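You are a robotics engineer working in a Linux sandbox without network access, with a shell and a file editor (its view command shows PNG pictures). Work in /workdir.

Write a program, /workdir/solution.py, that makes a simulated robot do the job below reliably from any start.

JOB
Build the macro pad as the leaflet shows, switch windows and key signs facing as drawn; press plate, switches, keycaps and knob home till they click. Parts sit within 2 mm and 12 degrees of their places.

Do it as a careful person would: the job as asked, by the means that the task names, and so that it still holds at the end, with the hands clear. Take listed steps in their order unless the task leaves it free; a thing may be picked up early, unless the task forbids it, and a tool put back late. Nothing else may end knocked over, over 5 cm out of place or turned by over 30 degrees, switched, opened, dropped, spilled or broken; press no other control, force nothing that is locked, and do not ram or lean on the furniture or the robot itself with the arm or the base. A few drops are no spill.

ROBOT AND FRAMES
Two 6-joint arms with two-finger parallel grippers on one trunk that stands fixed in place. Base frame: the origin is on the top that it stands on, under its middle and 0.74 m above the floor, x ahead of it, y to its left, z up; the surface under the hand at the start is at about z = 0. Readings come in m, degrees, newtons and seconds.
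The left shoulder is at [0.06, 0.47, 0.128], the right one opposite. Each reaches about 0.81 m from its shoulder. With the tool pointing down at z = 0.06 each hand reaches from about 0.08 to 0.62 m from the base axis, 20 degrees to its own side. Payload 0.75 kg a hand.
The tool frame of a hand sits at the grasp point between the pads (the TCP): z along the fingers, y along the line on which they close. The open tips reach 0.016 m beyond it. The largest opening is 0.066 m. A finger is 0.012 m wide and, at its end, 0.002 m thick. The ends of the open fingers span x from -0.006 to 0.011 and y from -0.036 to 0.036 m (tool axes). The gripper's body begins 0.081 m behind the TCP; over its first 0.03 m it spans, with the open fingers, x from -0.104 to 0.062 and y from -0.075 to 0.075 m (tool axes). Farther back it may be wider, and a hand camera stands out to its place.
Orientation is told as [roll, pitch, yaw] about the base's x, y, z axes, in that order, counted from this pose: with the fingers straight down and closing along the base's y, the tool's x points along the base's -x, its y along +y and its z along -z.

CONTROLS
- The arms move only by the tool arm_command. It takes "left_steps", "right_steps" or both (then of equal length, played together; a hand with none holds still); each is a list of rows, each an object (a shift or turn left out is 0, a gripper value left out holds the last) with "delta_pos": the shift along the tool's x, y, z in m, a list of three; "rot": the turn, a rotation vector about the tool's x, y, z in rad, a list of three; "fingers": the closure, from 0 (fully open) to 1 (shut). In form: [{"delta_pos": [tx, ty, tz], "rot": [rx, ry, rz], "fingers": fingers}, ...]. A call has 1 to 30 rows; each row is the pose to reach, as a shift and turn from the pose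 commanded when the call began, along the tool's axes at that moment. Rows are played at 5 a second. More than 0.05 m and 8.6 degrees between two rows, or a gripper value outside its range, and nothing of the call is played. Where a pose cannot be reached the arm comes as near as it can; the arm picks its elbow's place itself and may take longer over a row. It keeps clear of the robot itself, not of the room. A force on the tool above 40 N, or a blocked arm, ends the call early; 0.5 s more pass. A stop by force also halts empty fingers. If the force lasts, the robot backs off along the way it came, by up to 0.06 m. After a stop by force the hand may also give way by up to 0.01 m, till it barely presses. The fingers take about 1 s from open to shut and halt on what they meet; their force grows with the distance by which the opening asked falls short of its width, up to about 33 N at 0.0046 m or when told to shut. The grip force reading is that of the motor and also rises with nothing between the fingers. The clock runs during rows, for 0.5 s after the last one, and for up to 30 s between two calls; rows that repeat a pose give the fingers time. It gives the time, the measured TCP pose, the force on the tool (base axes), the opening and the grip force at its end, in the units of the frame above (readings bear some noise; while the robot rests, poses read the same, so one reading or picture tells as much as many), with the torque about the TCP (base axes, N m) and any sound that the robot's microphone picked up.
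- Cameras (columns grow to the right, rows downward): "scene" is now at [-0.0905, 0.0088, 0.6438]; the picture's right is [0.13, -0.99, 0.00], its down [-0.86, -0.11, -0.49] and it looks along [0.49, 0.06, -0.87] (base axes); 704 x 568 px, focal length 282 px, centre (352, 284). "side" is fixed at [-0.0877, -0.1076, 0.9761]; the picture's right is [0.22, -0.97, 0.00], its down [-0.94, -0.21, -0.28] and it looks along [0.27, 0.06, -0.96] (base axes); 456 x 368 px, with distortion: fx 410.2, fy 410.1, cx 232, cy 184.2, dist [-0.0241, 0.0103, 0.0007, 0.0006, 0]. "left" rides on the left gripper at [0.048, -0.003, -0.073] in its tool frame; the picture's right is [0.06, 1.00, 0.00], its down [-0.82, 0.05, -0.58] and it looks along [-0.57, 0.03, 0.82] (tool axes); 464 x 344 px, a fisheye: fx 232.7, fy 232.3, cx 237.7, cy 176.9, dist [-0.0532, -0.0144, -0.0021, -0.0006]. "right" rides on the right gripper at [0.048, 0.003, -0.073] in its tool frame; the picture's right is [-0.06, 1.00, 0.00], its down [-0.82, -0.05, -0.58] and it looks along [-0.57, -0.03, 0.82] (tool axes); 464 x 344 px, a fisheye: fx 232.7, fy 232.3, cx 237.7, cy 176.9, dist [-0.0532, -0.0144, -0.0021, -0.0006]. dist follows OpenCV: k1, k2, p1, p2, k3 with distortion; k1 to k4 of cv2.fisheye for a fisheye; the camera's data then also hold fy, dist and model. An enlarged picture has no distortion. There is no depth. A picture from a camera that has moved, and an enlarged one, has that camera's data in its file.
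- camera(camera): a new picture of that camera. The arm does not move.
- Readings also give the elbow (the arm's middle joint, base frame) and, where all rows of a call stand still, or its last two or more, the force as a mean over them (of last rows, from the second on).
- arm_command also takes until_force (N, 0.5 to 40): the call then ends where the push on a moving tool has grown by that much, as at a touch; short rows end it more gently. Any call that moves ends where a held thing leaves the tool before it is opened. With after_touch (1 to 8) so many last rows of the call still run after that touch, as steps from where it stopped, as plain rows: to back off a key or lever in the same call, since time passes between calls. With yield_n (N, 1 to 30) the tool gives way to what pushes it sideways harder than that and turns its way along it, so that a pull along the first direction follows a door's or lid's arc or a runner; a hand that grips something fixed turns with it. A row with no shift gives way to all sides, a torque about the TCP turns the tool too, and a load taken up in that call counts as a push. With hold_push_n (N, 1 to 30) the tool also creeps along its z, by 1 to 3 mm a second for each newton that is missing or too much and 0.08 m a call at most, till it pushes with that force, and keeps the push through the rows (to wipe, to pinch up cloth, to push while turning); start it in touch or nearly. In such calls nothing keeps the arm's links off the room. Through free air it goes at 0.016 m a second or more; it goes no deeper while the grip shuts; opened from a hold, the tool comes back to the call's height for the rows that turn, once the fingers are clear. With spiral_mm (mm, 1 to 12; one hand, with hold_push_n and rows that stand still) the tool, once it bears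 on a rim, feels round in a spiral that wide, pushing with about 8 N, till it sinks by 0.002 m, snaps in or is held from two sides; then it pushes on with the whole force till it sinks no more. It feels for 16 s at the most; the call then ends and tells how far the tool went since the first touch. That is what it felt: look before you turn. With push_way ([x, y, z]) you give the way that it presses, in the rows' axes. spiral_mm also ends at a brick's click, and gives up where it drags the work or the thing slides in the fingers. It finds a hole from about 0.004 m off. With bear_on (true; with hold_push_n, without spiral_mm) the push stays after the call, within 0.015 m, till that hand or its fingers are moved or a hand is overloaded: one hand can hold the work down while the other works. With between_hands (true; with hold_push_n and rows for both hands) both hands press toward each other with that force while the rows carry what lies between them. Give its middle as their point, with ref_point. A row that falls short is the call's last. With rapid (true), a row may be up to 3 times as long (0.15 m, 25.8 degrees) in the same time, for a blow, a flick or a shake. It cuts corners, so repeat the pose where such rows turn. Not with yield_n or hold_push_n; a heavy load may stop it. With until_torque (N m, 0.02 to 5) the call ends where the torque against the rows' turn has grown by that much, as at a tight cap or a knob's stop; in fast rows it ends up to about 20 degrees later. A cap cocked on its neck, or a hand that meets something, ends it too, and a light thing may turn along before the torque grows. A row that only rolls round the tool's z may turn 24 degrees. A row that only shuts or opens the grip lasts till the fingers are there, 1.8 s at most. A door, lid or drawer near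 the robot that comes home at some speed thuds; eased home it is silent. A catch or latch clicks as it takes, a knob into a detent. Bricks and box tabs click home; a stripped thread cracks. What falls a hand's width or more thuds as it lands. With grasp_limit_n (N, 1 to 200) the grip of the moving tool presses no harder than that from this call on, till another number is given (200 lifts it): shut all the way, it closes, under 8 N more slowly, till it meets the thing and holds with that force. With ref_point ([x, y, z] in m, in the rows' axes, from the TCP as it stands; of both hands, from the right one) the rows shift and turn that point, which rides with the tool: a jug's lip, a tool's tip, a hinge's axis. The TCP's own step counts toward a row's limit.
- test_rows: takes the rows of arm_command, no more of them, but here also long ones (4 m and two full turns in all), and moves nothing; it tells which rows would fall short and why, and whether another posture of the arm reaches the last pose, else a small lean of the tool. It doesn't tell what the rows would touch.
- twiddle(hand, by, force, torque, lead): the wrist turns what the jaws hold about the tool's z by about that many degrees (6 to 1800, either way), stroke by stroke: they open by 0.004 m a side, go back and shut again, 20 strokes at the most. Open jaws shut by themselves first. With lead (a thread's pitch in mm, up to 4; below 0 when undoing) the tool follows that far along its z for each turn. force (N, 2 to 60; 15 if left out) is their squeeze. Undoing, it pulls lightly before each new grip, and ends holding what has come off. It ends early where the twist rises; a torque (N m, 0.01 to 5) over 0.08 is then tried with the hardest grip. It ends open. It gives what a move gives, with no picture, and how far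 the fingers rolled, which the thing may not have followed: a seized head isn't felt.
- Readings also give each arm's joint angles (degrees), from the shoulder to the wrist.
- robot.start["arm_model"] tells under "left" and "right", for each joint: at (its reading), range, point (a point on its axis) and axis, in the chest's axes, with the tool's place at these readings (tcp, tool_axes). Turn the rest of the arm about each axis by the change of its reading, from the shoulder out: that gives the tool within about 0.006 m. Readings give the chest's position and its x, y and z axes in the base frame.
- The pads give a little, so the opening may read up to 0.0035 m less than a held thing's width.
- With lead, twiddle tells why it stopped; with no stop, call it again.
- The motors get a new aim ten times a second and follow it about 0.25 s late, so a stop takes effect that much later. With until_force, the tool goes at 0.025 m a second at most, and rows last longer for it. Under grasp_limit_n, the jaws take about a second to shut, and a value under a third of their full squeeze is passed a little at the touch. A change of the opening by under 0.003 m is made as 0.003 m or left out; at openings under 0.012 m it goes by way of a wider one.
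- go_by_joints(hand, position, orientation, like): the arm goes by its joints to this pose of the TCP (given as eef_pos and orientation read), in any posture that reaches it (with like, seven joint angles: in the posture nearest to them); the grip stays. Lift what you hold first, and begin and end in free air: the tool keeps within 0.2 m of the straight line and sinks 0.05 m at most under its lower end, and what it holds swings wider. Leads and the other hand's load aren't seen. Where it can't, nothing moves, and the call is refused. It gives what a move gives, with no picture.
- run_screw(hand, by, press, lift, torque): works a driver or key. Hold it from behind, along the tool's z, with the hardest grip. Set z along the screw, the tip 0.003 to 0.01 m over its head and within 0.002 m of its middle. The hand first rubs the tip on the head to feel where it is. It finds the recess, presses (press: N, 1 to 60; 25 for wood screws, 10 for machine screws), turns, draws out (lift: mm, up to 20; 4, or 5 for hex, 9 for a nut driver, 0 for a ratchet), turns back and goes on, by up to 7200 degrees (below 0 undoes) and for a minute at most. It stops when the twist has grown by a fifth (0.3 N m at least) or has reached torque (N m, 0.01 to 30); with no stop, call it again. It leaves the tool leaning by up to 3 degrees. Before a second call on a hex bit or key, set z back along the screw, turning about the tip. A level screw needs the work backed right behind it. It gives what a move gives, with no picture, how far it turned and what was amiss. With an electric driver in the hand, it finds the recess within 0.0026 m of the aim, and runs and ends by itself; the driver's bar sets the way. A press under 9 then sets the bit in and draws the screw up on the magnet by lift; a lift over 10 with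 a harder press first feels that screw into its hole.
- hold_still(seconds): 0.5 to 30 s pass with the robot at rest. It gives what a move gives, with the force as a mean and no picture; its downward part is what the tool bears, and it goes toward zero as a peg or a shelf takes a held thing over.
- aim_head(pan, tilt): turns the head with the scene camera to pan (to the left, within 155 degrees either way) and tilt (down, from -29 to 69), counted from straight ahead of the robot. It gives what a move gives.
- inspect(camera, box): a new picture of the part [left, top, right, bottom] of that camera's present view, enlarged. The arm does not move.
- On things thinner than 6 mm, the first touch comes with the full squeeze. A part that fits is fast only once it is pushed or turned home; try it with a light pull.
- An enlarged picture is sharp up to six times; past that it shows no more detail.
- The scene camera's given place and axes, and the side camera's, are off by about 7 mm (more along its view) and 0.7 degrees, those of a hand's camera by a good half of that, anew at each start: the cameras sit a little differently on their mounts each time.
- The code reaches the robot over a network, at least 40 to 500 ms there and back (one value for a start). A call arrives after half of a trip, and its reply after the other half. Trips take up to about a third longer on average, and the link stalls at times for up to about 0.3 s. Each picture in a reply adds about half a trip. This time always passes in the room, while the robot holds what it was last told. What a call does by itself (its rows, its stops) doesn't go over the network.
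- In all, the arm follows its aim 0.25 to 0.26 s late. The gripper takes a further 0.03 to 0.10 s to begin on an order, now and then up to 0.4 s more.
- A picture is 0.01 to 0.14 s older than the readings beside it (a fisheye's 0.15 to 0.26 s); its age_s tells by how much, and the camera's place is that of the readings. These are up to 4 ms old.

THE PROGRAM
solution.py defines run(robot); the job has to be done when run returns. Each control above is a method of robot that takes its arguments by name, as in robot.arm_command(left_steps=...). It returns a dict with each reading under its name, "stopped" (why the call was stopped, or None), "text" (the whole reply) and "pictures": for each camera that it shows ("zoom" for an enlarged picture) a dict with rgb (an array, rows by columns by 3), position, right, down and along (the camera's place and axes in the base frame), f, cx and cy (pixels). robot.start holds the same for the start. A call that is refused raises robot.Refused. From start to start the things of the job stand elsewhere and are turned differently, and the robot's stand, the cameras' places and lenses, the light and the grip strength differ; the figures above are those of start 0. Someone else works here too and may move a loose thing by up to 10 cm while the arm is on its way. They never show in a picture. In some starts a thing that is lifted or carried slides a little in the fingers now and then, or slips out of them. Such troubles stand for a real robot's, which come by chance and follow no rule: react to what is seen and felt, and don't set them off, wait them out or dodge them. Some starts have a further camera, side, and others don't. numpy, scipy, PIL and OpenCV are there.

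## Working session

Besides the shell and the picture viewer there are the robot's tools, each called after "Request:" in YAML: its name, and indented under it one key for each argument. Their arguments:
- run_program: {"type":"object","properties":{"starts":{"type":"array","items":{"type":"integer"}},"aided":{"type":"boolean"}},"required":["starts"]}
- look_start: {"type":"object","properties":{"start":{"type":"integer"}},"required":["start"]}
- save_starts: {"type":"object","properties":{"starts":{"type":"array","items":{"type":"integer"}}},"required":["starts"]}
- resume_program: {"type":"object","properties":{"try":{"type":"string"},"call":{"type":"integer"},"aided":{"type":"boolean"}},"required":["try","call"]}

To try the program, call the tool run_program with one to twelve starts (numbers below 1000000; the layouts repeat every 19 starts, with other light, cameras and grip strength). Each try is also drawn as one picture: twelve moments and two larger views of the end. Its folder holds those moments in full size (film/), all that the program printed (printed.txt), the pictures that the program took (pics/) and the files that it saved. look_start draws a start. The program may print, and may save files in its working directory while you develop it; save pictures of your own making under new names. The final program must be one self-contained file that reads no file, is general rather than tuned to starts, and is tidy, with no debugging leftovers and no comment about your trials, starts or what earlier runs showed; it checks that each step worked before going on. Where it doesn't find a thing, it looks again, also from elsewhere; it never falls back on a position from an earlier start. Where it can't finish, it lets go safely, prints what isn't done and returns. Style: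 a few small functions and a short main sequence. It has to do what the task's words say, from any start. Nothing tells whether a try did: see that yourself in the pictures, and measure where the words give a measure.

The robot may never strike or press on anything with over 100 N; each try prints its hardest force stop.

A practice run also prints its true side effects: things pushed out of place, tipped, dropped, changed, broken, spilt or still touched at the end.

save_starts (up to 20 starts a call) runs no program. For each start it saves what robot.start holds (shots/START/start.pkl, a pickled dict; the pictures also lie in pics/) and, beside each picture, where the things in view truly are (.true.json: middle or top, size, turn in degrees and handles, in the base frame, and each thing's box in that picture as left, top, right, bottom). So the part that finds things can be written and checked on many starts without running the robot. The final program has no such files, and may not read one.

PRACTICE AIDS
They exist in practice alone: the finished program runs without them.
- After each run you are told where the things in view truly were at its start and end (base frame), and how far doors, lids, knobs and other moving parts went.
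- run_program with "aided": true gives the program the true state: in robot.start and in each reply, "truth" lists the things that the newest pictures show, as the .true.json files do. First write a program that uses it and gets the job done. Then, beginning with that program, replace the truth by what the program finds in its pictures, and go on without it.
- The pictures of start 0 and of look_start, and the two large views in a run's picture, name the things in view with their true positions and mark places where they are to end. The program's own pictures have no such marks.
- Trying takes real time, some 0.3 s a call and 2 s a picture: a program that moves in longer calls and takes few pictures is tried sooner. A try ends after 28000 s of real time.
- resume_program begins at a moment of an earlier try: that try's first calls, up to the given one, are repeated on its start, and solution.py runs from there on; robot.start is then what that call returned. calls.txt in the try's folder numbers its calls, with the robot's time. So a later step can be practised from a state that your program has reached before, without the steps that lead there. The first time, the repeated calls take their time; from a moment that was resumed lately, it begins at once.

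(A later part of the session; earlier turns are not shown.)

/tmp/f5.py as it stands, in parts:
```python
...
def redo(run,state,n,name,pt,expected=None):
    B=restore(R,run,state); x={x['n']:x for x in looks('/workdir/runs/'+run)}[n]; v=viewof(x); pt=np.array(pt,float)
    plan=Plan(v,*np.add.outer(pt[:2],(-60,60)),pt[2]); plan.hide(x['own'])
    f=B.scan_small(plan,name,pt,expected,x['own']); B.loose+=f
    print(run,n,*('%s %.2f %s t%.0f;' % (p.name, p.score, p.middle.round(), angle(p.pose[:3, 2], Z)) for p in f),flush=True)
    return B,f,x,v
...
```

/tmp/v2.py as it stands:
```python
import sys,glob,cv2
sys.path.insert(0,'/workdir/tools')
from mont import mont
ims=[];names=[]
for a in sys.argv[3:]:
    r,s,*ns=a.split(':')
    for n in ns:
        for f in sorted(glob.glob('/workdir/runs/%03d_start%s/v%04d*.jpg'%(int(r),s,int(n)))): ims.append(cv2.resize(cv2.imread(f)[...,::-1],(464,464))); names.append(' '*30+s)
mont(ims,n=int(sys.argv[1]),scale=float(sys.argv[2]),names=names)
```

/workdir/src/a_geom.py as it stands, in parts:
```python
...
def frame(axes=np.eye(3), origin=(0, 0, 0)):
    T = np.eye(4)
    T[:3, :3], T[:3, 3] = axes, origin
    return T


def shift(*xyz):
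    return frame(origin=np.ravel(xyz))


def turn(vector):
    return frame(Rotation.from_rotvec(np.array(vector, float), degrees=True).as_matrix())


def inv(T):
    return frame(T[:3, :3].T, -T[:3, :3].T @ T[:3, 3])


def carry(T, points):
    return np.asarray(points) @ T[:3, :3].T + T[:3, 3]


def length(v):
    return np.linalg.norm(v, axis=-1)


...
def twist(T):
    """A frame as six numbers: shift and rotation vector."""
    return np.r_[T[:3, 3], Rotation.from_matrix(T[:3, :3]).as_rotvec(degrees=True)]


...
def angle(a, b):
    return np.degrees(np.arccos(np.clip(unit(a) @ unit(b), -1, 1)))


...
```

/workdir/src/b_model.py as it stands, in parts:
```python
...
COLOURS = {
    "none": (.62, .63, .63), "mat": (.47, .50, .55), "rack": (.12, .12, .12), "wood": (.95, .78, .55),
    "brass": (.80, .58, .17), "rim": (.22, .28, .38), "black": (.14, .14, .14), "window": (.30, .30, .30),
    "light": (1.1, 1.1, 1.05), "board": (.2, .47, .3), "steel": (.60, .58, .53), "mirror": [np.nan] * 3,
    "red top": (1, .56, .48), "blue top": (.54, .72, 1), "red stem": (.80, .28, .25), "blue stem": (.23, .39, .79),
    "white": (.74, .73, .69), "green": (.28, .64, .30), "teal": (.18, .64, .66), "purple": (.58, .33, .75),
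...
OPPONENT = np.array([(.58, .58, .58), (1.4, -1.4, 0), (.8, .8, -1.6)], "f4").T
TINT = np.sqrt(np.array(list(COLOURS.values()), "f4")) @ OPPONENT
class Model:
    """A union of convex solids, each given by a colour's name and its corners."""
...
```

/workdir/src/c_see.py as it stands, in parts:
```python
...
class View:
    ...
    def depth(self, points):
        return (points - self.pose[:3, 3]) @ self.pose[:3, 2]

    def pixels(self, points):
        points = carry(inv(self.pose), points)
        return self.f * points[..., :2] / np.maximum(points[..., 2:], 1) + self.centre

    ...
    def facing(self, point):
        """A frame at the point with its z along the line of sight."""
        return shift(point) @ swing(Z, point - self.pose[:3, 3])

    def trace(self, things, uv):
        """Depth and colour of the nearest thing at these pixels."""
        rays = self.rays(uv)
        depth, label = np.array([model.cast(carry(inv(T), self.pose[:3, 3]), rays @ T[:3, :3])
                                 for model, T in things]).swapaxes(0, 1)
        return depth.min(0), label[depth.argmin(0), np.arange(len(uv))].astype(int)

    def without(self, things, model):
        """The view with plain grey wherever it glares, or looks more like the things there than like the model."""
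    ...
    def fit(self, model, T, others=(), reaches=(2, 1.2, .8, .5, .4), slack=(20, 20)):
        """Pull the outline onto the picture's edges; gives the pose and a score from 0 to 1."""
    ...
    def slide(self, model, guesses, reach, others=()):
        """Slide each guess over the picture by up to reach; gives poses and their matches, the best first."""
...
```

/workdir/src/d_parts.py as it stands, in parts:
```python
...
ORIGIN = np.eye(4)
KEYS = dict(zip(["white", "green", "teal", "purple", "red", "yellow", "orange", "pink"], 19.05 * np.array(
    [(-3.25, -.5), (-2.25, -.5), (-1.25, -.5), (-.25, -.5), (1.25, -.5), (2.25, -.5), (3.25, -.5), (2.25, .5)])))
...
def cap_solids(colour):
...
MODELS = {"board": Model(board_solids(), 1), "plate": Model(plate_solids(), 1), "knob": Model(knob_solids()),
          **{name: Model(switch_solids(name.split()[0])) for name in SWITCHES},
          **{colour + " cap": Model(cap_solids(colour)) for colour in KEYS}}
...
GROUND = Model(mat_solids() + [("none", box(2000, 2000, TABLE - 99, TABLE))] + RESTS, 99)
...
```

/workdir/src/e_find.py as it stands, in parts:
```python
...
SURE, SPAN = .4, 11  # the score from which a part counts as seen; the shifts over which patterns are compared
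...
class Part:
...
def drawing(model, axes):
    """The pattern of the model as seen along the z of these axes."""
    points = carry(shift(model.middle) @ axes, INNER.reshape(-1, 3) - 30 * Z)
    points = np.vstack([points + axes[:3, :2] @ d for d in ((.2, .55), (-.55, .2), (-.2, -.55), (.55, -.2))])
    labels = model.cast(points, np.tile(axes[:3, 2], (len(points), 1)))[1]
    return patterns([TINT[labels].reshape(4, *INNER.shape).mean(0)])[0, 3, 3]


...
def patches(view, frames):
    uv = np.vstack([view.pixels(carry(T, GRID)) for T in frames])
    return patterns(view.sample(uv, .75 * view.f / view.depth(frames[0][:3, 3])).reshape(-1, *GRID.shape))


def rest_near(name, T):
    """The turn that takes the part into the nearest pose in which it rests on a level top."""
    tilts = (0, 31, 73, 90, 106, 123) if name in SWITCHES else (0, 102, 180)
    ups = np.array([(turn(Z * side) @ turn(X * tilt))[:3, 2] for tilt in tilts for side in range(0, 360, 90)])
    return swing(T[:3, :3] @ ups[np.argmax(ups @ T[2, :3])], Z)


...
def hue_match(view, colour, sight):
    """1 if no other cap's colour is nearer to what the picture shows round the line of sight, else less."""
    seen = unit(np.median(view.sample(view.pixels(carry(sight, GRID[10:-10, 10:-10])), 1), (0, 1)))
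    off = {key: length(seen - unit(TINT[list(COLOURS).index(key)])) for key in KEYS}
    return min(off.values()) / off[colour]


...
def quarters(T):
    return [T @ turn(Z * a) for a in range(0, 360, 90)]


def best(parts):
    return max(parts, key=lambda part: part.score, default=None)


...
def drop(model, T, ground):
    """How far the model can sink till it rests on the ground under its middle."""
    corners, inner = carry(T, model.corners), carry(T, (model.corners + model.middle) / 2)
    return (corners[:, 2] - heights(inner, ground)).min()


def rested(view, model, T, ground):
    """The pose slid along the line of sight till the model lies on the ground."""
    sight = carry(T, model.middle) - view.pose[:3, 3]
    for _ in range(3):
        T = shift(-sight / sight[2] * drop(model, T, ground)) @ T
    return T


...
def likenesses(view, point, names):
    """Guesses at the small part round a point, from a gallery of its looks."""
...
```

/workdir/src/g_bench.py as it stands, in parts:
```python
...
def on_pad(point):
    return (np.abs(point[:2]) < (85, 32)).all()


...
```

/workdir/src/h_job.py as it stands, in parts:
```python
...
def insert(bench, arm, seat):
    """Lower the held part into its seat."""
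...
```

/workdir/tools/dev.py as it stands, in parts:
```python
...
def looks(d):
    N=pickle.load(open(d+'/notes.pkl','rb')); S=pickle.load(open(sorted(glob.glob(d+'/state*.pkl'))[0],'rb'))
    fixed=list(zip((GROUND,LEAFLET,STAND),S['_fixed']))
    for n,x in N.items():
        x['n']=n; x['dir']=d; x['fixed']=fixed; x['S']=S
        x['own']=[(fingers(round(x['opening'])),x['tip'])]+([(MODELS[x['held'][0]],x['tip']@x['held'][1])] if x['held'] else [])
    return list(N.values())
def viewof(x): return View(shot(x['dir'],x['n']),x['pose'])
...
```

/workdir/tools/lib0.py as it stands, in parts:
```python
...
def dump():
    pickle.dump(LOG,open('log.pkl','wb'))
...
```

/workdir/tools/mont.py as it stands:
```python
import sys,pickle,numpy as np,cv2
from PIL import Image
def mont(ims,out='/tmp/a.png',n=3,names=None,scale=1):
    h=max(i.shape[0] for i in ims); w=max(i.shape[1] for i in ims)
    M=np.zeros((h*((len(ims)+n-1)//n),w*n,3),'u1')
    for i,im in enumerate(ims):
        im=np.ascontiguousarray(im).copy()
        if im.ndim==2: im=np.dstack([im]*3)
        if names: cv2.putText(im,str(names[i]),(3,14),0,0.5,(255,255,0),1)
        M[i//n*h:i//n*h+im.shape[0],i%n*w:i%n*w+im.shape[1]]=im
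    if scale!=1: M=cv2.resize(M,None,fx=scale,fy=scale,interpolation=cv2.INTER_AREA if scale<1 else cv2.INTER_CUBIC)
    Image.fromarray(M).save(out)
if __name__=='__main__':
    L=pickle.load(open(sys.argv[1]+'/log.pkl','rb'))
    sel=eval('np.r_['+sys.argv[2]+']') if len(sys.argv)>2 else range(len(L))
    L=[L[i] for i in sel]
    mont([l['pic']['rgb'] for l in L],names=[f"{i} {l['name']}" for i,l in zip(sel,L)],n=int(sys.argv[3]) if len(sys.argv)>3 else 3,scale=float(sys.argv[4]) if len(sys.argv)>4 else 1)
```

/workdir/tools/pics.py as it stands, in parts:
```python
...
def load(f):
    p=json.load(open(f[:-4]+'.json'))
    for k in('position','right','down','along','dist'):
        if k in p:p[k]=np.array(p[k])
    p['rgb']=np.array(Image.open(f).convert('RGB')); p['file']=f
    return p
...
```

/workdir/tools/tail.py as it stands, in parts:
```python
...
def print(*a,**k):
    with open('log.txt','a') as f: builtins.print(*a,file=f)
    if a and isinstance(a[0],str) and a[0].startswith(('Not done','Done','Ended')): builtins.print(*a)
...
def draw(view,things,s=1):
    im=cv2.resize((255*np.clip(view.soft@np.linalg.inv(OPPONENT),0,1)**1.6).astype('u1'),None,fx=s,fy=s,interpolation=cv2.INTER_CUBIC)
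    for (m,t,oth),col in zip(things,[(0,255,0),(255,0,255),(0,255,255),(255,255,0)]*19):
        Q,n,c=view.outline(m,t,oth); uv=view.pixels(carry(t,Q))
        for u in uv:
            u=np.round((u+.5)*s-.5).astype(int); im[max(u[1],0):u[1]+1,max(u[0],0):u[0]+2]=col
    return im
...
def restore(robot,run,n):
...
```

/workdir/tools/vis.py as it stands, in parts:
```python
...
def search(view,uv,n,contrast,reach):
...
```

```bash
cd /workdir && cat > /tmp/d3.py <<'E'
import sys; A=sys.argv[1:]; sys.argv=sys.argv[:1]
exec(open('/tmp/f5.py').read())
cv2.setNumThreads(1)
D=pickle.load(open(f'/tmp/cands{A[0]}.pkl','rb')); LL={}
def corr(view,model,T):
    sight = view.facing(carry(T, model.middle))
    return drawing(model, frame((inv(T) @ sight)[:3, :3])) @ patches(view, [sight])[0, SPAN // 2, SPAN // 2]
def sil(view,model,T):
    m=np.zeros(view.size[::-1],'u1')
    for _,c in model.solids: cv2.fillConvexPoly(m,cv2.convexHull(view.pixels(carry(T,c)).round().astype('i4')),1)
    return m
for d in D:
    if d['run'] not in LL: LL[d['run']]={x['n']:x for x in looks('/workdir/runs/'+d['run'])}
    B=restore(R,d['run'],d['state']); x=LL[d['run']][d['n']]; raw=viewof(x); name=d['name']; model=MODELS[name]; own=x['own']
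    v=raw.without(B.ground+own,model); F=[]; t0=time.time()
    for tag,k,j,G in d['cands']:
      for fitview,ft in ((v,'b'),(raw,'r')):
        if tag=='r' and ft=='b': continue
        T,e=fitview.fit(model,G,own,slack=(8,15))
        if e<.25: continue
        mid=carry(T,model.middle); sight=raw.facing(mid)
        rT=rested(raw,model,T,B.ground); rm=carry(rT,model.middle)
        m=sil(raw,model,T); res=copy(raw); mm=cv2.GaussianBlur(m.astype('f4'),(0,0),1)[...,None]; res.soft=(mm*raw.soft+(1-mm)*v.soft).astype('f4')
        res2=copy(raw); res2.soft=(mm*raw.soft+(1-mm)*.7*TINT[0]).astype('f4')
        uv=np.argwhere(m[::2,::2])[:,::-1]*2
        if len(uv)<20: continue
        la=raw.trace([(model,T)],uv)[1]; lb=raw.trace(B.ground,uv)[1]; seen=raw.soft[uv[:,1],uv[:,0]]
        def un(c,t): return length(c-np.clip((c*t).sum(1)/(t*t).sum(1),.4,1.35)[:,None]*t)
        ua,ub=un(seen,TINT[la]),un(seen,TINT[lb])
        f=dict(tag=tag+ft,k=k,j=j,T=T,e=e,eraw=raw.fit(model,T,own,reaches=(.4,),slack=(.01,.01))[1],eres=res.fit(model,T,own,reaches=(.4,),slack=(.01,.01))[1],
          cb=corr(v,model,T),cr=corr(raw,model,T),cs=corr(res,model,T),co=corr(res2,model,T),ua=np.mean(ua),ub=np.mean(ub),better=np.mean(ua<ub),
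          kept=np.mean(length(v.soft[uv[:,1],uv[:,0]]-seen)<.01),
          hue=hue_match(raw,name.split()[0],sight) if name.endswith('cap') else 1,rest=length(twist(rest_near(name,T))),mid=rm,tilt=angle(T[:3,2],Z),
          seatd=min([length(rm-p.middle) for p in B.built[2:]],default=99))
        f['true']=any(length(rm[:2]-p[:2])<4 and abs(f['tilt']-t)<14 for p,t in d['truth']); f['near']=any(length(rm[:2]-p[:2])<12 for p,t in d['truth'])
        F.append(f)
    d['F']=F; print(d['run'],d['n'],len(F),'%.0fs'%(time.time()-t0),flush=True)
pickle.dump(D,open(f'/tmp/feat{A[0]}.pkl','wb'))
E
export OMP_NUM_THREADS=1 OPENBLAS_NUM_THREADS=1; (python3 /tmp/d3.py 0 > /tmp/o0.txt 2>&1 &  python3 /tmp/d3.py 1 > /tmp/o1.txt 2>&1; wait); tail -3 /tmp/o0.txt /tmp/o1.txt
```

```text
tail: option used in invalid context -- 3
```

```bash
cd /workdir && cat > /tmp/d4.py <<'E'
import pickle,numpy as np
D=sum((pickle.load(open(f'/tmp/feat{i}.pkl','rb')) for i in (0,1)),[]); D.sort(key=lambda d:(d['run'],d['n']))
def rest(f): return np.interp(f['rest'],(4,12),(1,.85))*f['hue']
V={'cur':lambda f:f['e']*f['cb']*(f['tag']=='bb'),
 'raw':lambda f:f['eraw']*f['cr']*(f['tag']=='rr'),
 'eraw*cs':lambda f:f['eraw']*f['cs'],
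 'eraw*cs b':lambda f:f['eraw']*f['cs']*(f['tag'][0]=='b'),
 'eraw*cs br':lambda f:f['eraw']*f['cs']*(f['tag']=='br'),
 'eres*cs':lambda f:f['eres']*f['cs'],
 'eres*cs bb':lambda f:f['eres']*f['cs']*(f['tag']=='bb'),
 'eraw*co':lambda f:f['eraw']*f['co'],
 'eraw*co br':lambda f:f['eraw']*f['co']*(f['tag']=='br'),
 'eraw*co rr':lambda f:f['eraw']*f['co']*(f['tag']=='rr'),
 'eraw*cb':lambda f:f['eraw']*f['cb'],
}
def ev(name,fn,show=False):
    P=[];N=[];W=[]
    for d in D:
        F=[f for f in d['F'] if f['seatd']>7 and abs(f['mid'][0])<88 and abs(f['mid'][1])<34]
        sc=lambda S:max([fn(f)*rest(f) for f in S],default=0)
        vis=any(np.linalg.norm(t[0][:2]-d['pt'][:2])<48 for t in d['truth'])
        t,w,n=sc([f for f in F if f['true']]),sc([f for f in F if f['near'] and not f['true']]),sc([f for f in F if not f['near']])
        if vis: P.append(t); W.append(w>t)
        N.append(n)
        if show and (vis or n>.35): print('   ',d['run'][9:],d['n'],d['name'],'true %.2f wrong %.2f neg %.2f'%(t,w,n))
    P=np.array(P);N=np.sort(N)
    print('%-12s'%name,'pos q10 %.2f q25 %.2f med %.2f'%tuple(np.percentile(P,[10,25,50])),'>.4: %d/%d'%((P>.4).sum(),len(P)),'wrongpose',sum(W),'neg top',N[-6:].round(2),'pos>neg3',(P>N[-3]).sum())
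if __name__=='__main__':
  for k,fn in V.items(): ev(k,fn)
E
python3 /tmp/d4.py
```

```text
cur          pos q10 0.24 q25 0.34 med 0.48 >.4: 29/43 wrongpose 1 neg top [0.17 0.18 0.2  0.21 0.22 0.27] pos>neg3 40
raw          pos q10 0.17 q25 0.24 med 0.31 >.4: 11/43 wrongpose 3 neg top [0.35 0.38 0.39 0.39 0.4  0.44] pos>neg3 15
eraw*cs      pos q10 0.52 q25 0.58 med 0.62 >.4: 42/43 wrongpose 0 neg top [0.38 0.44 0.45 0.45 0.46 0.46] pos>neg3 40
eraw*cs b    pos q10 0.37 q25 0.51 med 0.60 >.4: 38/43 wrongpose 2 neg top [0.21 0.22 0.23 0.23 0.24 0.28] pos>neg3 40
eraw*cs br   pos q10 0.37 q25 0.51 med 0.60 >.4: 38/43 wrongpose 2 neg top [0.21 0.22 0.23 0.23 0.24 0.28] pos>neg3 40
eres*cs      pos q10 0.51 q25 0.62 med 0.68 >.4: 42/43 wrongpose 1 neg top [0.55 0.57 0.63 0.66 0.67 0.77] pos>neg3 28
eres*cs bb   pos q10 0.41 q25 0.51 med 0.61 >.4: 39/43 wrongpose 2 neg top [0.24 0.24 0.26 0.26 0.28 0.44] pos>neg3 40
eraw*co      pos q10 0.54 q25 0.59 med 0.64 >.4: 42/43 wrongpose 0 neg top [0.43 0.45 0.45 0.46 0.47 0.49] pos>neg3 41
eraw*co br   pos q10 0.38 q25 0.53 med 0.61 >.4: 38/43 wrongpose 2 neg top [0.21 0.21 0.23 0.24 0.29 0.31] pos>neg3 40
eraw*co rr   pos q10 0.33 q25 0.56 med 0.62 >.4: 37/43 wrongpose 3 neg top [0.43 0.45 0.45 0.46 0.47 0.49] pos>neg3 35
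eraw*cb      pos q10 0.36 q25 0.46 med 0.56 >.4: 37/43 wrongpose 0 neg top [0.2  0.21 0.21 0.22 0.24 0.24] pos>neg3 42
```

```bash
cd /workdir && cat > /tmp/d5.py <<'E'
import sys; sys.path.insert(0,'/tmp')
from d4 import *
ev('cb br',lambda f:f['e']*f['cb']*(f['tag']=='br')*1.25,True)
ev('cb br+rr',lambda f:f['e']*f['cb']*(f['tag']!='bb')*1.25)
ev('cs br',lambda f:f['e']*f['cs']*(f['tag']=='br')*1.1)
ev('mix',lambda f:f['e']*np.sqrt(max(0,f['cs']*f['cb']))*(f['tag']!='bb')*1.1)
E
python3 /tmp/d5.py
```

```text
    47 245 red switch true 0.63 wrong 0.00 neg 0.07
    20 259 red switch true 0.19 wrong 0.31 neg 0.17
    20 271 red switch true 0.69 wrong 0.13 neg 0.15
    20 662 red switch true 0.46 wrong 0.29 neg 0.12
    23 210 red switch true 0.70 wrong 0.10 neg 0.15
    23 218 red switch true 0.54 wrong 0.32 neg 0.13
    23 222 red switch true 0.00 wrong 0.00 neg 0.00
    23 676 red switch true 0.44 wrong 0.33 neg 0.13
    23 696 red switch true 0.00 wrong 0.20 neg 0.00
    26 565 blue switch true 0.71 wrong 0.00 neg 0.20
    26 932 green cap true 0.87 wrong 0.42 neg 0.07
    26 1128 purple cap true 0.52 wrong 0.33 neg 0.05
    26 1147 purple cap true 0.70 wrong 0.00 neg 0.05
    26 1432 yellow cap true 0.45 wrong 0.00 neg 0.09
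    26 1440 yellow cap true 0.59 wrong 0.52 neg 0.07
    26 1718 pink cap true 0.84 wrong 0.38 neg 0.03
    29 1032 green cap true 0.71 wrong 0.37 neg 0.03
    29 1210 purple cap true 0.67 wrong 0.00 neg 0.04
    29 1398 yellow cap true 0.60 wrong 0.00 neg 0.00
    29 1402 yellow cap true 0.84 wrong 0.00 neg 0.01
    29 1406 yellow cap true 0.80 wrong 0.30 neg 0.00
    29 1425 yellow cap true 0.83 wrong 0.28 neg 0.00
    31 955 white cap true 0.61 wrong 0.35 neg 0.28
    31 963 white cap true 0.56 wrong 0.55 neg 0.02
    31 1322 red cap true 0.94 wrong 0.00 neg 0.01
    31 1335 red cap true 0.78 wrong 0.00 neg 0.03
    31 1343 red cap true 0.85 wrong 0.35 neg 0.04
    31 1550 red cap true 0.92 wrong 0.54 neg 0.05
    31 1572 red cap true 0.97 wrong 0.38 neg 0.01
    33 751 blue switch true 0.85 wrong 0.40 neg 0.18
    33 776 blue switch true 0.68 wrong 0.40 neg 0.14
    33 780 blue switch true 0.82 wrong 0.32 neg 0.16
    33 1376 blue switch true 0.82 wrong 0.41 neg 0.11
    35 636 blue switch true 0.57 wrong 0.00 neg 0.13
    35 644 blue switch true 0.42 wrong 0.00 neg 0.10
    35 648 blue switch true 0.33 wrong 0.20 neg 0.13
    35 1070 blue switch true 0.57 wrong 0.35 neg 0.16
    35 1090 blue switch true 0.30 wrong 0.23 neg 0.07
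    88 298 red switch true 0.75 wrong 0.46 neg 0.09
    88 1313 white cap true 0.65 wrong 0.45 neg 0.24
    88 1503 teal cap true 0.71 wrong 0.07 neg 0.02
    88 1738 red cap true 0.70 wrong 0.09 neg 0.07
    88 2028 orange cap true 0.78 wrong 0.35 neg 0.00
cb br        pos q10 0.35 q25 0.55 med 0.69 >.4: 38/43 wrongpose 2 neg top [0.24 0.25 0.26 0.27 0.28 0.34] pos>neg3 40
cb br+rr     pos q10 0.45 q25 0.57 med 0.70 >.4: 42/43 wrongpose 0 neg top [0.25 0.26 0.27 0.28 0.3  0.34] pos>neg3 42
cs br        pos q10 0.41 q25 0.55 med 0.66 >.4: 39/43 wrongpose 2 neg top [0.23 0.24 0.25 0.26 0.26 0.31] pos>neg3 40
mix          pos q10 0.48 q25 0.57 med 0.63 >.4: 42/43 wrongpose 0 neg top [0.24 0.24 0.24 0.25 0.29 0.37] pos>neg3 42
```

```bash
cd /workdir && grep -c "heard: pop" runs/04[3-9]*/log.txt | grep -v ":0"; grep -h "HEARD" runs/04[3-9]*/log.txt | awk '{$2="";print}' | sort | uniq -c; grep -B8 -A8 "heard: pop" runs/04[3-7]*/log.txt | cut -c1-190 | head -60; grep -c "left the tool" runs/04[367]*/log.txt | grep -v ":0" | sed 's/runs.//; s/.log.txt//' | tr '\n' ' '
```

```text
runs/046_start80/log.txt:1
runs/047_start110/log.txt:1
runs/047_start93/log.txt:1
runs/049_start29/log.txt:1
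      4 HEARD  heard: pop
    740 HEARD  heard: snap
      1 HEARD  heard: thud
runs/046_start80/log.txt-    479 held [-0.08 -0.1  -0.49  0.05 -0.27  0.15] 0.69 w 14.4
runs/046_start80/log.txt-    481 pad [ 0.39 -0.38 -0.13 -0.  ] 0.74
runs/046_start80/log.txt-      settled 1 [ 0.33  0.05  0.63 -0.08  0.16  0.24]
runs/046_start80/log.txt-    484 reach tip [-5.69 -9.91  0.23] F [-0.8 -1.4 -3.5] w 14.4 t 760 stopped in row 4 (left hand): F; the commanded pos
runs/046_start80/log.txt-    part off [-0.81 -0.22  1.38 -0.15  0.11  0.02]
runs/046_start80/log.txt-   HEARD 485 heard: snap
runs/046_start80/log.txt-    485 push tip [-5.77 -9.95 -0.63] F [ 3.3 -5.1 14.2] w 14.4 t 762 
runs/046_start80/log.txt-    part off [-0.91 -0.28  0.53  0.83 -1.22  0.2 ]
runs/046_start80/log.txt:   HEARD 487 heard: pop
runs/046_start80/log.txt-    490 pad [-0.47 -0.25 -0.03 -0.1 ] 0.74
runs/046_start80/log.txt-    490 seated [-0.45 -0.34  0.31 -0.33 -0.21  0.29] off 0.7 0.72 clicks 0
runs/046_start80/log.txt-      settled 2 [ 0.19  0.07 -0.35  0.03  0.12  0.13]
runs/046_start80/log.txt-    497 touch tip [-4.38 -9.71 10.76] F [-0.4  0.   3.3] w 0.0 t 775 stopped in row 3 (left hand): F; the commanded pos
runs/046_start80/log.txt-   HEARD 498 heard: snap
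runs/046_start80/log.txt-    498 press 14 tip [ -4.95 -10.09   9.69] F [ 4.1 -4.7 15.8] w 0.0 t 777 
runs/046_start80/log.txt-== checkpoint 499 built 6 cpu 242
runs/046_start80/log.txt-=== step 6 blue switch attempt 0 call 499
--
runs/047_start110/log.txt-    446 held [ 0.23 -0.28 -1.33  1.12 -0.38 -0.19] 0.65 w 14.4
runs/047_start110/log.txt-    448 pad [ 0.07  0.47  0.33 -0.11] 0.64
runs/047_start110/log.txt-      settled 1 [-0.16 -0.32 -0.69  0.05  0.08  0.01]
runs/047_start110/log.txt-    451 reach tip [-4.2  -7.99  1.01] F [-0.6 -0.1  1.2] w 14.4 t 791 stopped in row 4 (left hand): F; the commanded pos
runs/047_start110/log.txt-    part off [ 0.4  -0.09  1.9   0.02 -0.16 -0.01]
runs/047_start110/log.txt-   HEARD 452 heard: snap
runs/047_start110/log.txt-    452 push tip [-4.07 -7.89  0.21] F [ 4.2 -9.1 13.4] w 14.4 t 794 
runs/047_start110/log.txt-    part off [ 0.51  0.    1.08  0.8  -1.47 -0.09]
runs/047_start110/log.txt:   HEARD 453 heard: pop
runs/047_start110/log.txt-   HEARD 454 heard: snap
runs/047_start110/log.txt-    457 pad [-0.97  0.13  0.02 -0.21] 0.67
runs/047_start110/log.txt-    457 seated [-0.05  0.84 -0.16  0.7   0.44  0.05] off 1.0 0.71 clicks 1
runs/047_start110/log.txt-== checkpoint 457 built 6 cpu 191
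runs/047_start110/log.txt-=== step 6 blue switch attempt 0 call 457
runs/047_start110/log.txt-    467 right scan [227.  38. -10.] blue switch 0.74 [228.  38. -10.] t1;
runs/047_start110/log.txt-    467 grip 2 right  lean 1 in part 0
runs/047_start110/log.txt-    471 again [ 0.01 -0.11  0.12 -0.93  0.77 -0.49] 0.79 t0
--
runs/047_start93/log.txt-    part off [-6.1   2.37  4.71 -0.23 -0.82 -0.19]
runs/047_start93/log.txt-    207 held [ 0.24 -0.21  0.58 -0.98  0.58  0.17] 0.58 w 14.0
runs/047_start93/log.txt-    209 pad [-1.03 -0.76  0.01 -0.18] 0.69
runs/047_start93/log.txt-      settled 3 [ 0.2   0.13  0.53 -0.12  0.16 -0.3 ]
runs/047_start93/log.txt-    216 reach tip [-61.3   -9.74   1.49] F [-0.8 -0.4  1.6] w 14.0 t 356 stopped in row 4 (left hand): F; the commanded pos
runs/047_start93/log.txt-    part off [ 0.1  -0.12  4.69  0.02  0.07  0.21]
runs/047_start93/log.txt-    217 spiral tip [-66.86 -11.44   1.81] F [ -0.6 -13.2   4.1] w 14.0 t 374  the left tool went since the first touch: [-0.001, 0.0055, 0.0004]
runs/047_start93/log.txt-    part off [-5.57 -1.75  4.98 -0.77 -1.85 -1.78]
runs/047_start93/log.txt:   HEARD 218 heard: pop
runs/047_start93/log.txt-    220 held [ 0.25 -0.28  0.34 -0.76  0.24  0.03] 0.54 w 14.0
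runs/047_start93/log.txt-    222 pad [-0.44  0.15  1.26 -0.29] 0.66
runs/047_start93/log.txt-      settled 1 [-0.13  0.31  0.43 -0.09  0.25  0.01]
runs/047_start93/log.txt-    225 reach tip [-60.03  -9.73   0.99] F [1.  0.1 2.8] w 14.0 t 381 stopped in row 4 (left hand): F; the commanded pos
runs/047_start93/log.txt-    part off [ 1.32 -0.15  4.4   0.14 -0.1  -0.09]
runs/047_start93/log.txt-    226 spiral tip [-62.95 -10.97   1.12] F [-1.4 -7.6  6.8] w 14.0 t 399  the left tool went since the first touch: [-0.0007, 0.0026, 0.0004]
runs/047_start93/log.txt-    part off [-1.71 -1.34  4.5  -0.63 -2.   -1.21]
runs/047_start93/log.txt-    229 held [ 0.15  0.04  0.07  1.01  0.21 -0.26] 0.62 w 14.0
043_start49:2 043_start51:1 043_start57:2 043_start60:2 046_start79:2 047_start110:2 047_start88:2 
```

```bash
cd /workdir && awk '/built 10/{f=1} f' runs/049_start33/log.txt | grep -v "settled\|part off\|miss\| pad \[" | cut -c1-150 | head -120
```

```text
== checkpoint 1442 built 10 cpu 684
=== step 10 white cap attempt 0 call 1442
    1450 left scan [  72. -129.  -24.] yellow cap 0.80 [ 45. -94. -14.] t1; white cap 0.78 [  71. -131.  -24.] t179; pink cap 0.61 [  63. -167.  -24.]
    1450 grip 264 left  lean 30 in part 150
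    1456 again [ 0.19  0.1  -1.28 -0.77 -0.98  0.01] 0.55 t179
    1456 grip 259 left  lean 31 in part 150
    1464 held [-0.01 -0.02  0.09 -0.23 -0.68  0.37] 0.78 w 16.7
    1464 set down [  -0.04   79.99   -9.91 -139.69   -0.5  -113.12] tilt 102
    1470 landed tip [  5.18  79.95 -13.01] F [ 2.6 -4.2  1.8] w 16.7 t 2272 stopped in row 4 (left hand): F; the commanded pos
    1481 left scan [  5.  80. -11.] knob 0.42 [  5.  81. -12.] t0;
    1484 left scan [  5.  80. -11.] white cap 0.35 [11. 81. -8.] t69; white cap 0.34 [  7.  81. -11.] t104;
survey orange cap 0.85 [170. -70.]; green cap 0.84 [ 203. -153.]; yellow cap 0.82 [ 44. -93.]; teal cap 0.80 [ 268. -154.]; purple cap 0.80 [215. -65.
    1503 right scan [259.  94.  -6.]
    1508 right scan [169.  45. -12.] knob 0.61 [170.  43. -12.] t0;
    1517 left scan [  62. -166.  -24.] pink cap 0.78 [  63. -166.  -24.] t1;
    1523 left scan [-147.  -49.  -10.]
    1528 left scan [ 8. 82. -9.] white cap 0.46 [ 8. 82. -8.] t93;
    1528 grip 191 left  lean 35 in part 72
    1536 again [ -0.26  -6.54   1.57  -1.37  -1.28 -11.92] 0.18 t93
white cap: it is not where it was seen
=== step 10 white cap attempt 1 call 1536
    1544 left scan [ 8. 82. -8.] white cap 0.35 [  8.  81. -11.] t98;
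    1547 left scan [ 8. 82. -8.] knob 0.45 [  6.  81. -12.] t0;
survey orange cap 0.85 [170. -70.]; green cap 0.84 [ 203. -153.]; yellow cap 0.82 [ 44. -93.]; purple cap 0.80 [215. -65.]; teal cap 0.80 [ 268. -154.
    1564 right scan [169.  45. -12.] knob 0.46 [170.  43. -12.] t0;
    1573 left scan [  62. -166.  -23.] pink cap 0.64 [  64. -166.  -23.] t7;
    1579 left scan [-146.  -49.   -6.]
    1584 left scan [ 8. 83. -9.] white cap 0.34 [  8.  80. -11.] t96;
    1590 left scan [-264.  -98.   -9.]
    1594 left scan [-212.  -99.   -7.]
survey orange cap 0.85 [170. -70.]; green cap 0.84 [ 203. -153.]; yellow cap 0.82 [ 44. -93.]; purple cap 0.80 [215. -65.]; teal cap 0.80 [ 268. -154.
    1611 right scan [169.  45. -12.] knob 0.49 [170.  43. -12.] t0;
    1617 right scan [260.  97. -10.]
    1626 left scan [  62. -166.  -23.] pink cap 0.65 [  64. -166.  -23.] t5;
    1632 left scan [-145.  -50.   -5.]
    1637 left scan [ 8. 83. -8.] white cap 0.74 [  7.  80. -11.] t106;
    1637 grip 188 right  lean 40 in part 66
    1647 again [ -5.72  -1.75 -17.58 -47.3  -32.84 108.84] 0.45 t154
    1647 grip 241 right  lean 32 in part 126
    1655 again [  -2.29   -5.57   18.23  -81.54 -120.21    9.65] 0.11 t42
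white cap: it is not where it was seen
=== step 10 white cap attempt 2 call 1655
    1665 left scan [-14.  81. -11.] knob 0.36 [  5.  81. -12.] t0;
    1672 left scan [-14.  81. -11.] white cap 0.66 [ 8. 81. -9.] t98;
    1672 grip 182 right  lean 41 in part 60
    1682 again [  6.04   4.49 -18.01  43.9   38.68  57.11] 0.43 t153
    1682 grip 231 right  lean 40 in part 114
    1690 again [ -10.57    3.47    4.77    0.17   -7.72 -162.74] 0.30 t148
white cap: it is not where it was seen
=== step 10 white cap attempt 3 call 1690
    1700 left scan [-13.  87. -11.] white cap 0.35 [11. 82. -7.] t68;
    1703 left scan [-13.  87. -11.] white cap 0.47 [ 10.  83. -11.] t99; knob 0.39 [  6.  80. -12.] t0;
    1703 grip 178 left  lean 39 in part 60
    1711 again [  -3.37   -2.63   12.54 -159.62    3.68   -1.5 ] 0.34 t101
    1711 grip 182 right  lean 41 in part 60
    1721 again [  2.02  -4.42 -20.56  53.9   12.68 -25.03] 0.41 t156
    1721 grip 259 left  lean 18 in part 144
    1730 again [  0.81  -0.38  15.41 -44.17 -73.84 -51.41] 0.04 t74
white cap: it is not where it was seen
=== step 10 white cap attempt 4 call 1730
survey orange cap 0.85 [170. -70.]; green cap 0.84 [ 203. -153.]; yellow cap 0.82 [ 44. -93.]; purple cap 0.80 [215. -65.]; teal cap 0.80 [ 269. -154.
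    1749 right scan [169.  45. -12.] knob 0.45 [170.  43. -12.] t0;
    1759 left scan [  62. -166.  -23.] pink cap 0.68 [  64. -166.  -23.] t4;
    1765 left scan [-146.  -49.   -6.]
    1769 left scan [-264.  -98.   -9.]
    1773 left scan [-212.  -99.   -7.]
    1782 right scan [249. 230. -22.]
survey orange cap 0.85 [170. -70.]; green cap 0.84 [ 203. -153.]; yellow cap 0.82 [ 44. -93.]; purple cap 0.80 [215. -65.]; teal cap 0.80 [ 268. -154.
    1799 right scan [169.  45. -12.] knob 0.61 [170.  42. -12.] t0;
    1808 left scan [  62. -166.  -23.] pink cap 0.68 [  64. -166.  -23.] t4;
    1814 left scan [-145.  -50.   -5.]
    1818 left scan [-264.  -98.   -9.]
    1822 left scan [-212.  -99.   -7.]
    1826 left scan [-295.   41.  -16.]
    1835 right scan [230. 228. -22.]
    1842 right scan [234. 214. -22.]
    1849 left scan [-294.  -71.  -16.]
    1855 left scan [-176.  226.  -17.]
    1861 left scan [-242.   63.   -4.]
    1865 left scan [-236.  -34.   -5.]
    1869 left scan [-138.   61.   -4.]
    1874 left scan [ 7. 84. -9.] knob 0.40 [  6.  80. -12.] t0;
    1882 left scan [-296.  120.  -17.]
    1888 left scan [-241.  -95.   -8.]
== checkpoint 1896 built 10 cpu 1140
Ended 10 calls 1896 cpu 1140
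```

```bash
cd /workdir && python3 /tmp/v2.py 4 0.62 049:33:1481:1484:1528:1536:1544:1637:1647:1655:1672:1682:1711:1721
```

```text
(no output)
```

View /tmp/a.png

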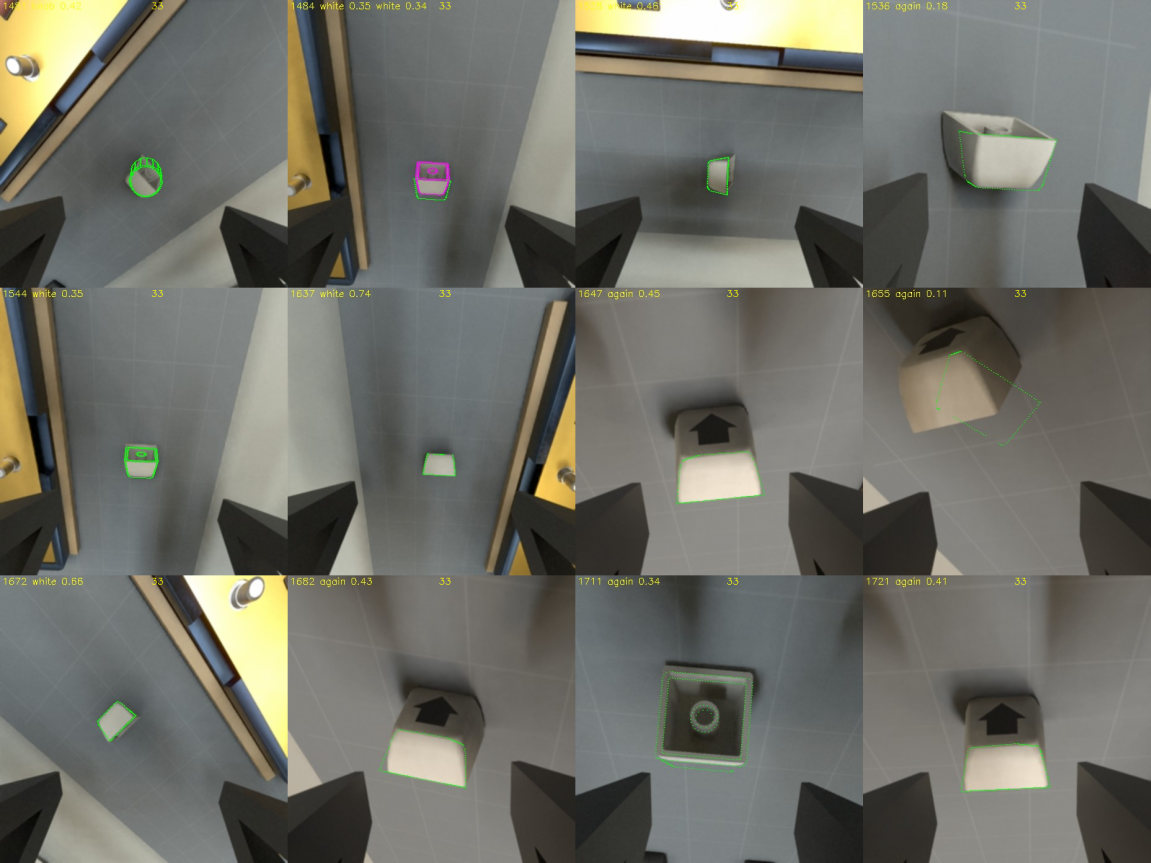

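```bash
cd /workdir && cat > /tmp/e1.py <<'E'
import sys; A=sys.argv[1:]; sys.argv=sys.argv[:1]
exec(open('/tmp/f5.py').read())
D=[]
for d in sorted(glob.glob('/workdir/runs/04[3679]_*')):
    run=d.split('/')[-1]; name=None; state=None; side=None
    for l in open(d+'/log.txt'):
        if l.startswith('== checkpoint'): state=int(l.split()[2]); side=None
        if l.startswith('=== step'): name=' '.join(l.split('attempt')[0].split()[3:])
        if not (name and name.endswith('cap')): continue
        m=re.match(r'\s+(\d+) set down \[([^\]]*)\] tilt (\d+)',l)
        if m: side=np.array(m[2].split(),float) if m[3]=='102' else None
        m=re.match(r'\s+(\d+) (left|right) scan \[([^\]]*)\](.*)',l)
        if m:
            pt=np.array(m[3].split(),float)
            k=re.search(name+r' ([\d.]+) \[([^\]]*)\] t(\d+)',m[4])
            if k and float(k[1])>.5 and 90<int(k[3])<118 and side is None: side=np.r_[np.array(k[2].split(),float),0,0,0]
            if side is not None and length(pt[:2]-side[:2])<25 and not on_pad(pt):
                D.append(dict(run=run,state=state,n=int(m[1]),name=name,pt=pt,kind='scan',old=k and (float(k[1]),int(k[3])))); last=np.array(k[2].split(),float) if k else pt
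        m=re.match(r'\s+(\d+) again \[([^\]]*)\] ([\d.-]+) t(\d+)',l)
        if m and side is not None and D and D[-1]['run']==run and int(m[1])-D[-1]['n']<25: D.append(dict(run=run,state=state,n=int(m[1]),name=name,pt=last,kind='again',old=(float(m[3]),int(m[4]))))
        if ' held [' in l: side=None
pickle.dump(D,open('/tmp/side.pkl','wb')); print(len(D))
from collections import Counter
print(Counter((d['name'],d['kind']) for d in D))
for d in D:
    if d['name']=='white cap': print(d['run'],d['n'],d['kind'],d['old'],end='; ')
E
python3 /tmp/e1.py | sed 's/_start/:/g'
```

```text
114
Counter({('white cap', 'scan'): 25, ('white cap', 'again'): 21, ('yellow cap', 'scan'): 7, ('orange cap', 'again'): 6, ('yellow cap', 'again'): 6, ('pink cap', 'scan'): 6, ('pink cap', 'again'): 6, ('orange cap', 'scan'): 5, ('teal cap', 'scan'): 5, ('teal cap', 'again'): 5, ('purple cap', 'scan'): 4, ('purple cap', 'again'): 4, ('red cap', 'scan'): 4, ('red cap', 'again'): 4, ('green cap', 'scan'): 3, ('green cap', 'again'): 3})
043:61 1530 scan (0.45, 106); 043:61 1538 again (0.42, 108); 046:71 910 scan (0.65, 105); 046:71 920 again (0.6, 109); 046:80 1248 scan None; 046:80 1251 scan None; 046:80 1287 scan None; 046:80 1328 scan (0.61, 92); 046:80 1334 again (0.33, 142); 046:80 1342 again (0.42, 153); 046:80 1346 again (0.29, 149); 046:80 1354 scan (0.5, 97); 046:80 1361 again (0.29, 158); 046:80 1370 scan (0.64, 106); 046:80 1378 again (0.45, 109); 047:99 1077 scan (0.41, 92); 047:99 1085 again (0.37, 73); 047:99 1093 scan (0.56, 106); 047:99 1101 again (0.42, 155); 047:99 1109 again (0.23, 151); 047:99 1118 scan (0.55, 90); 047:99 1126 again (0.3, 105); 047:99 1135 scan (0.52, 95); 047:99 1139 again (0.49, 95); 047:99 1195 scan (0.85, 107); 047:99 1202 again (0.45, 108); 049:33 1481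 scan None; 049:33 1484 scan (0.35, 69); 049:33 1528 scan (0.46, 93); 049:33 1536 again (0.18, 93); 049:33 1544 scan (0.35, 98); 049:33 1547 scan None; 049:33 1584 scan (0.34, 96); 049:33 1637 scan (0.74, 106); 049:33 1647 again (0.45, 154); 049:33 1655 again (0.11, 42); 049:33 1665 scan None; 049:33 1672 scan (0.66, 98); 049:33 1682 again (0.43, 153); 049:33 1690 again (0.3, 148); 049:33 1700 scan (0.35, 68); 049:33 1703 scan (0.47, 99); 049:33 1711 again (0.34, 101); 049:33 1721 again (0.41, 156); 049:33 1730 again (0.04, 74); 049:33 1874 scan None; 
```

```bash
cd /workdir && cat > /tmp/e2.py <<'E'
import sys; A=sys.argv[1:]; sys.argv=sys.argv[:1]
exec(open('/tmp/f5.py').read())
cv2.setNumThreads(1)
D=pickle.load(open('/tmp/side.pkl','rb')); LL={}
COLOURS.update({f"{n} dark":np.multiply(COLOURS[n],.35) for n in KEYS}); COLOURS.update({f"{n} deep":np.multiply(COLOURS[n],.2) for n in KEYS}); COLOURS.update({f"{n} mid":np.multiply(COLOURS[n],.45) for n in KEYS})
TINT = np.sqrt(np.array(list(COLOURS.values()), "f4")) @ OPPONENT
@lru_cache(None)
def lying(colour,side,tones):
    up,body,rim,cav=tones
    S=cap_solids(colour); sign,(b,r,c,st,h)=S[:-5],S[-5:]
    way=turn(Z*90*side)[:3,1]; P=np.array(b[1]); face=P[P@way>P[np.abs(P[:,2][:,None]-P[:,2]).argmin(1)].max()*0+np.interp(P[:,2],(0,9.55,10.8),(8.9,7.4,6.8))]
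    face=np.vstack([face+.03*way,face-.5*way])
    nm=lambda t:(colour+' '+t).strip()
    return Model(sign+[(nm(body),b[1]),(nm(rim),r[1]),(nm(cav),c[1]),(nm(rim),st[1]),(nm(cav),h[1]),(nm(up),face)])
def modelfor(name,T,tones):
    if not tones or abs(T[2,2])>.6: return MODELS[name]
    return lying(name.split()[0],int(np.argmax([T[2,:3]@turn(Z*90*k)[:3,1] for k in range(4)])),tones)
def matched2(view,name,guess,others,tones):
    model=modelfor(name,guess,tones)
    T, score = view.fit(model, guess, others, slack=(8, 15))
    sight = view.facing(carry(T, model.middle))
    c=drawing(model, frame((inv(T) @ sight)[:3, :3])) @ patches(view, [sight])[0, SPAN // 2, SPAN // 2]
    return Part(name, T, score*c*hue_match(view, name.split()[0], sight) * np.interp(length(twist(rest_near(name, T))), (4, 12), (1, .85)))
VAR=[None,('lit','shade','shade','dark'),('lit','mid','shade','deep'),('','mid','mid','deep'),('lit','shade','','shade')]
if __name__=='__main__' and A:
  out=[]
  for i,d in enumerate(D):
    if i%2!=int(A[0]): continue
    if d['run'] not in LL: LL[d['run']]={x['n']:x for x in looks('/workdir/runs/'+d['run'])}
    x=LL[d['run']][d['n']]; v=viewof(x); name=d['name']; G=[(GROUND,ORIGIN)]
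    distinct=[]
    for guess in sorted(likenesses(v, d['pt'], [name]), key=lambda part: -part.score):
        if len(distinct) < 7 and not any((other.pose * guess.pose)[:3, :3].sum(0).min() > .96 for other in distinct): distinct.append(guess)
    lv=[rested(v,MODELS[name],shift(d['pt'])@turn(Z*a)@turn(X*102)@shift(-MODELS[name].middle),G) for a in range(0,360,10)]
    d['res']=[]
    for tones in VAR:
        f=[matched2(v,name,g.pose,x['own'],tones) for g in distinct]
        sl=[T for T,_ in v.slide(modelfor(name,lv[0],tones),lv,10,x['own'])[:2]]
        g=[matched2(v,name,T2,x['own'],tones) for T in sl for T2 in quarters(T)]
        d['res'].append([(p.score,angle(p.pose[:3,2],Z),drop(*p.thing,G),p.pose) for p in (best(f),best(g))])
    out.append(d)
  pickle.dump(out,open(f'/tmp/sideres{A[0]}.pkl','wb'))
E
export OMP_NUM_THREADS=1 OPENBLAS_NUM_THREADS=1; (python3 /tmp/e2.py 0 > /tmp/o0.txt 2>&1 &  python3 /tmp/e2.py 1 > /tmp/o1.txt 2>&1; wait); cat /tmp/o0.txt /tmp/o1.txt | tail
cat > /tmp/e3.py <<'E'
import pickle,numpy as np
D=sum((pickle.load(open(f'/tmp/sideres{i}.pkl','rb')) for i in (0,1)),[]); D.sort(key=lambda d:(d['run'],d['n']))
for grp in ('white','other'):
  for kind in ('scan','again'):
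    S=[d for d in D if (d['name']=='white cap')==(grp=='white') and d['kind']==kind]
    for w in (0,1):
      print(grp,kind,len(S),'gallery' if w==0 else 'swept  ',*['%.2f/%2d'%(np.median([d['res'][k][w][0] for d in S]),sum(d['res'][k][w][0]>.4 and abs(d['res'][k][w][1]-104)<8 for d in S)) for k in range(len(S[0]['res']))])
E
python3 /tmp/e3.py
```

```text
white scan 25 gallery 0.32/ 5 0.26/ 4 0.25/ 2 0.12/ 0 0.33/ 6
white scan 25 swept   0.22/ 6 0.29/ 5 0.27/ 3 0.18/ 0 0.40/13
white again 21 gallery 0.40/ 2 0.38/ 4 0.38/ 4 0.38/ 4 0.38/ 4
white again 21 swept   0.32/ 2 0.46/14 0.42/14 0.38/ 7 0.45/14
other scan 34 gallery 0.55/30 0.53/30 0.48/24 0.46/21 0.57/30
other scan 34 swept   0.36/15 0.53/29 0.48/24 0.44/22 0.56/30
other again 34 gallery 0.52/19 0.49/19 0.49/16 0.43/13 0.49/19
other again 34 swept   0.48/21 0.44/22 0.44/21 0.41/18 0.45/22
```

```bash
cd /workdir && cat > /tmp/e4.py <<'E'
import sys; B_=sys.argv[1:]; sys.argv=sys.argv[:1]
exec(open('/tmp/e2.py').read())
D=sum((pickle.load(open(f'/tmp/sideres{i}.pkl','rb')) for i in (0,1)),[]); D.sort(key=lambda d:(d['run'],d['n']))
S=[d for d in D if eval(B_[0])][:int(B_[1])]; ims=[]; names=[]; k=int(B_[2])
for d in S:
    if d['run'] not in LL: LL[d['run']]={x['n']:x for x in looks('/workdir/runs/'+d['run'])}
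    x=LL[d['run']][d['n']]; v=viewof(x); s,t,dr,T=d['res'][k][1]
    r=int(22*v.f/v.depth(T[:3,3])); sc=95/r
    ims.append(draw(v,modelfor(d['name'],T,VAR[k]),T,x['own'],s=sc,crop=95)); names.append('%s:%d %.2f t%.0f'%(d['run'][9:],d['n'],s,t))
mont(ims,n=7,names=names,scale=.9)
E
python3 /tmp/e4.py "d['name']=='white cap'" 42 4
```

```text
(no output)
```

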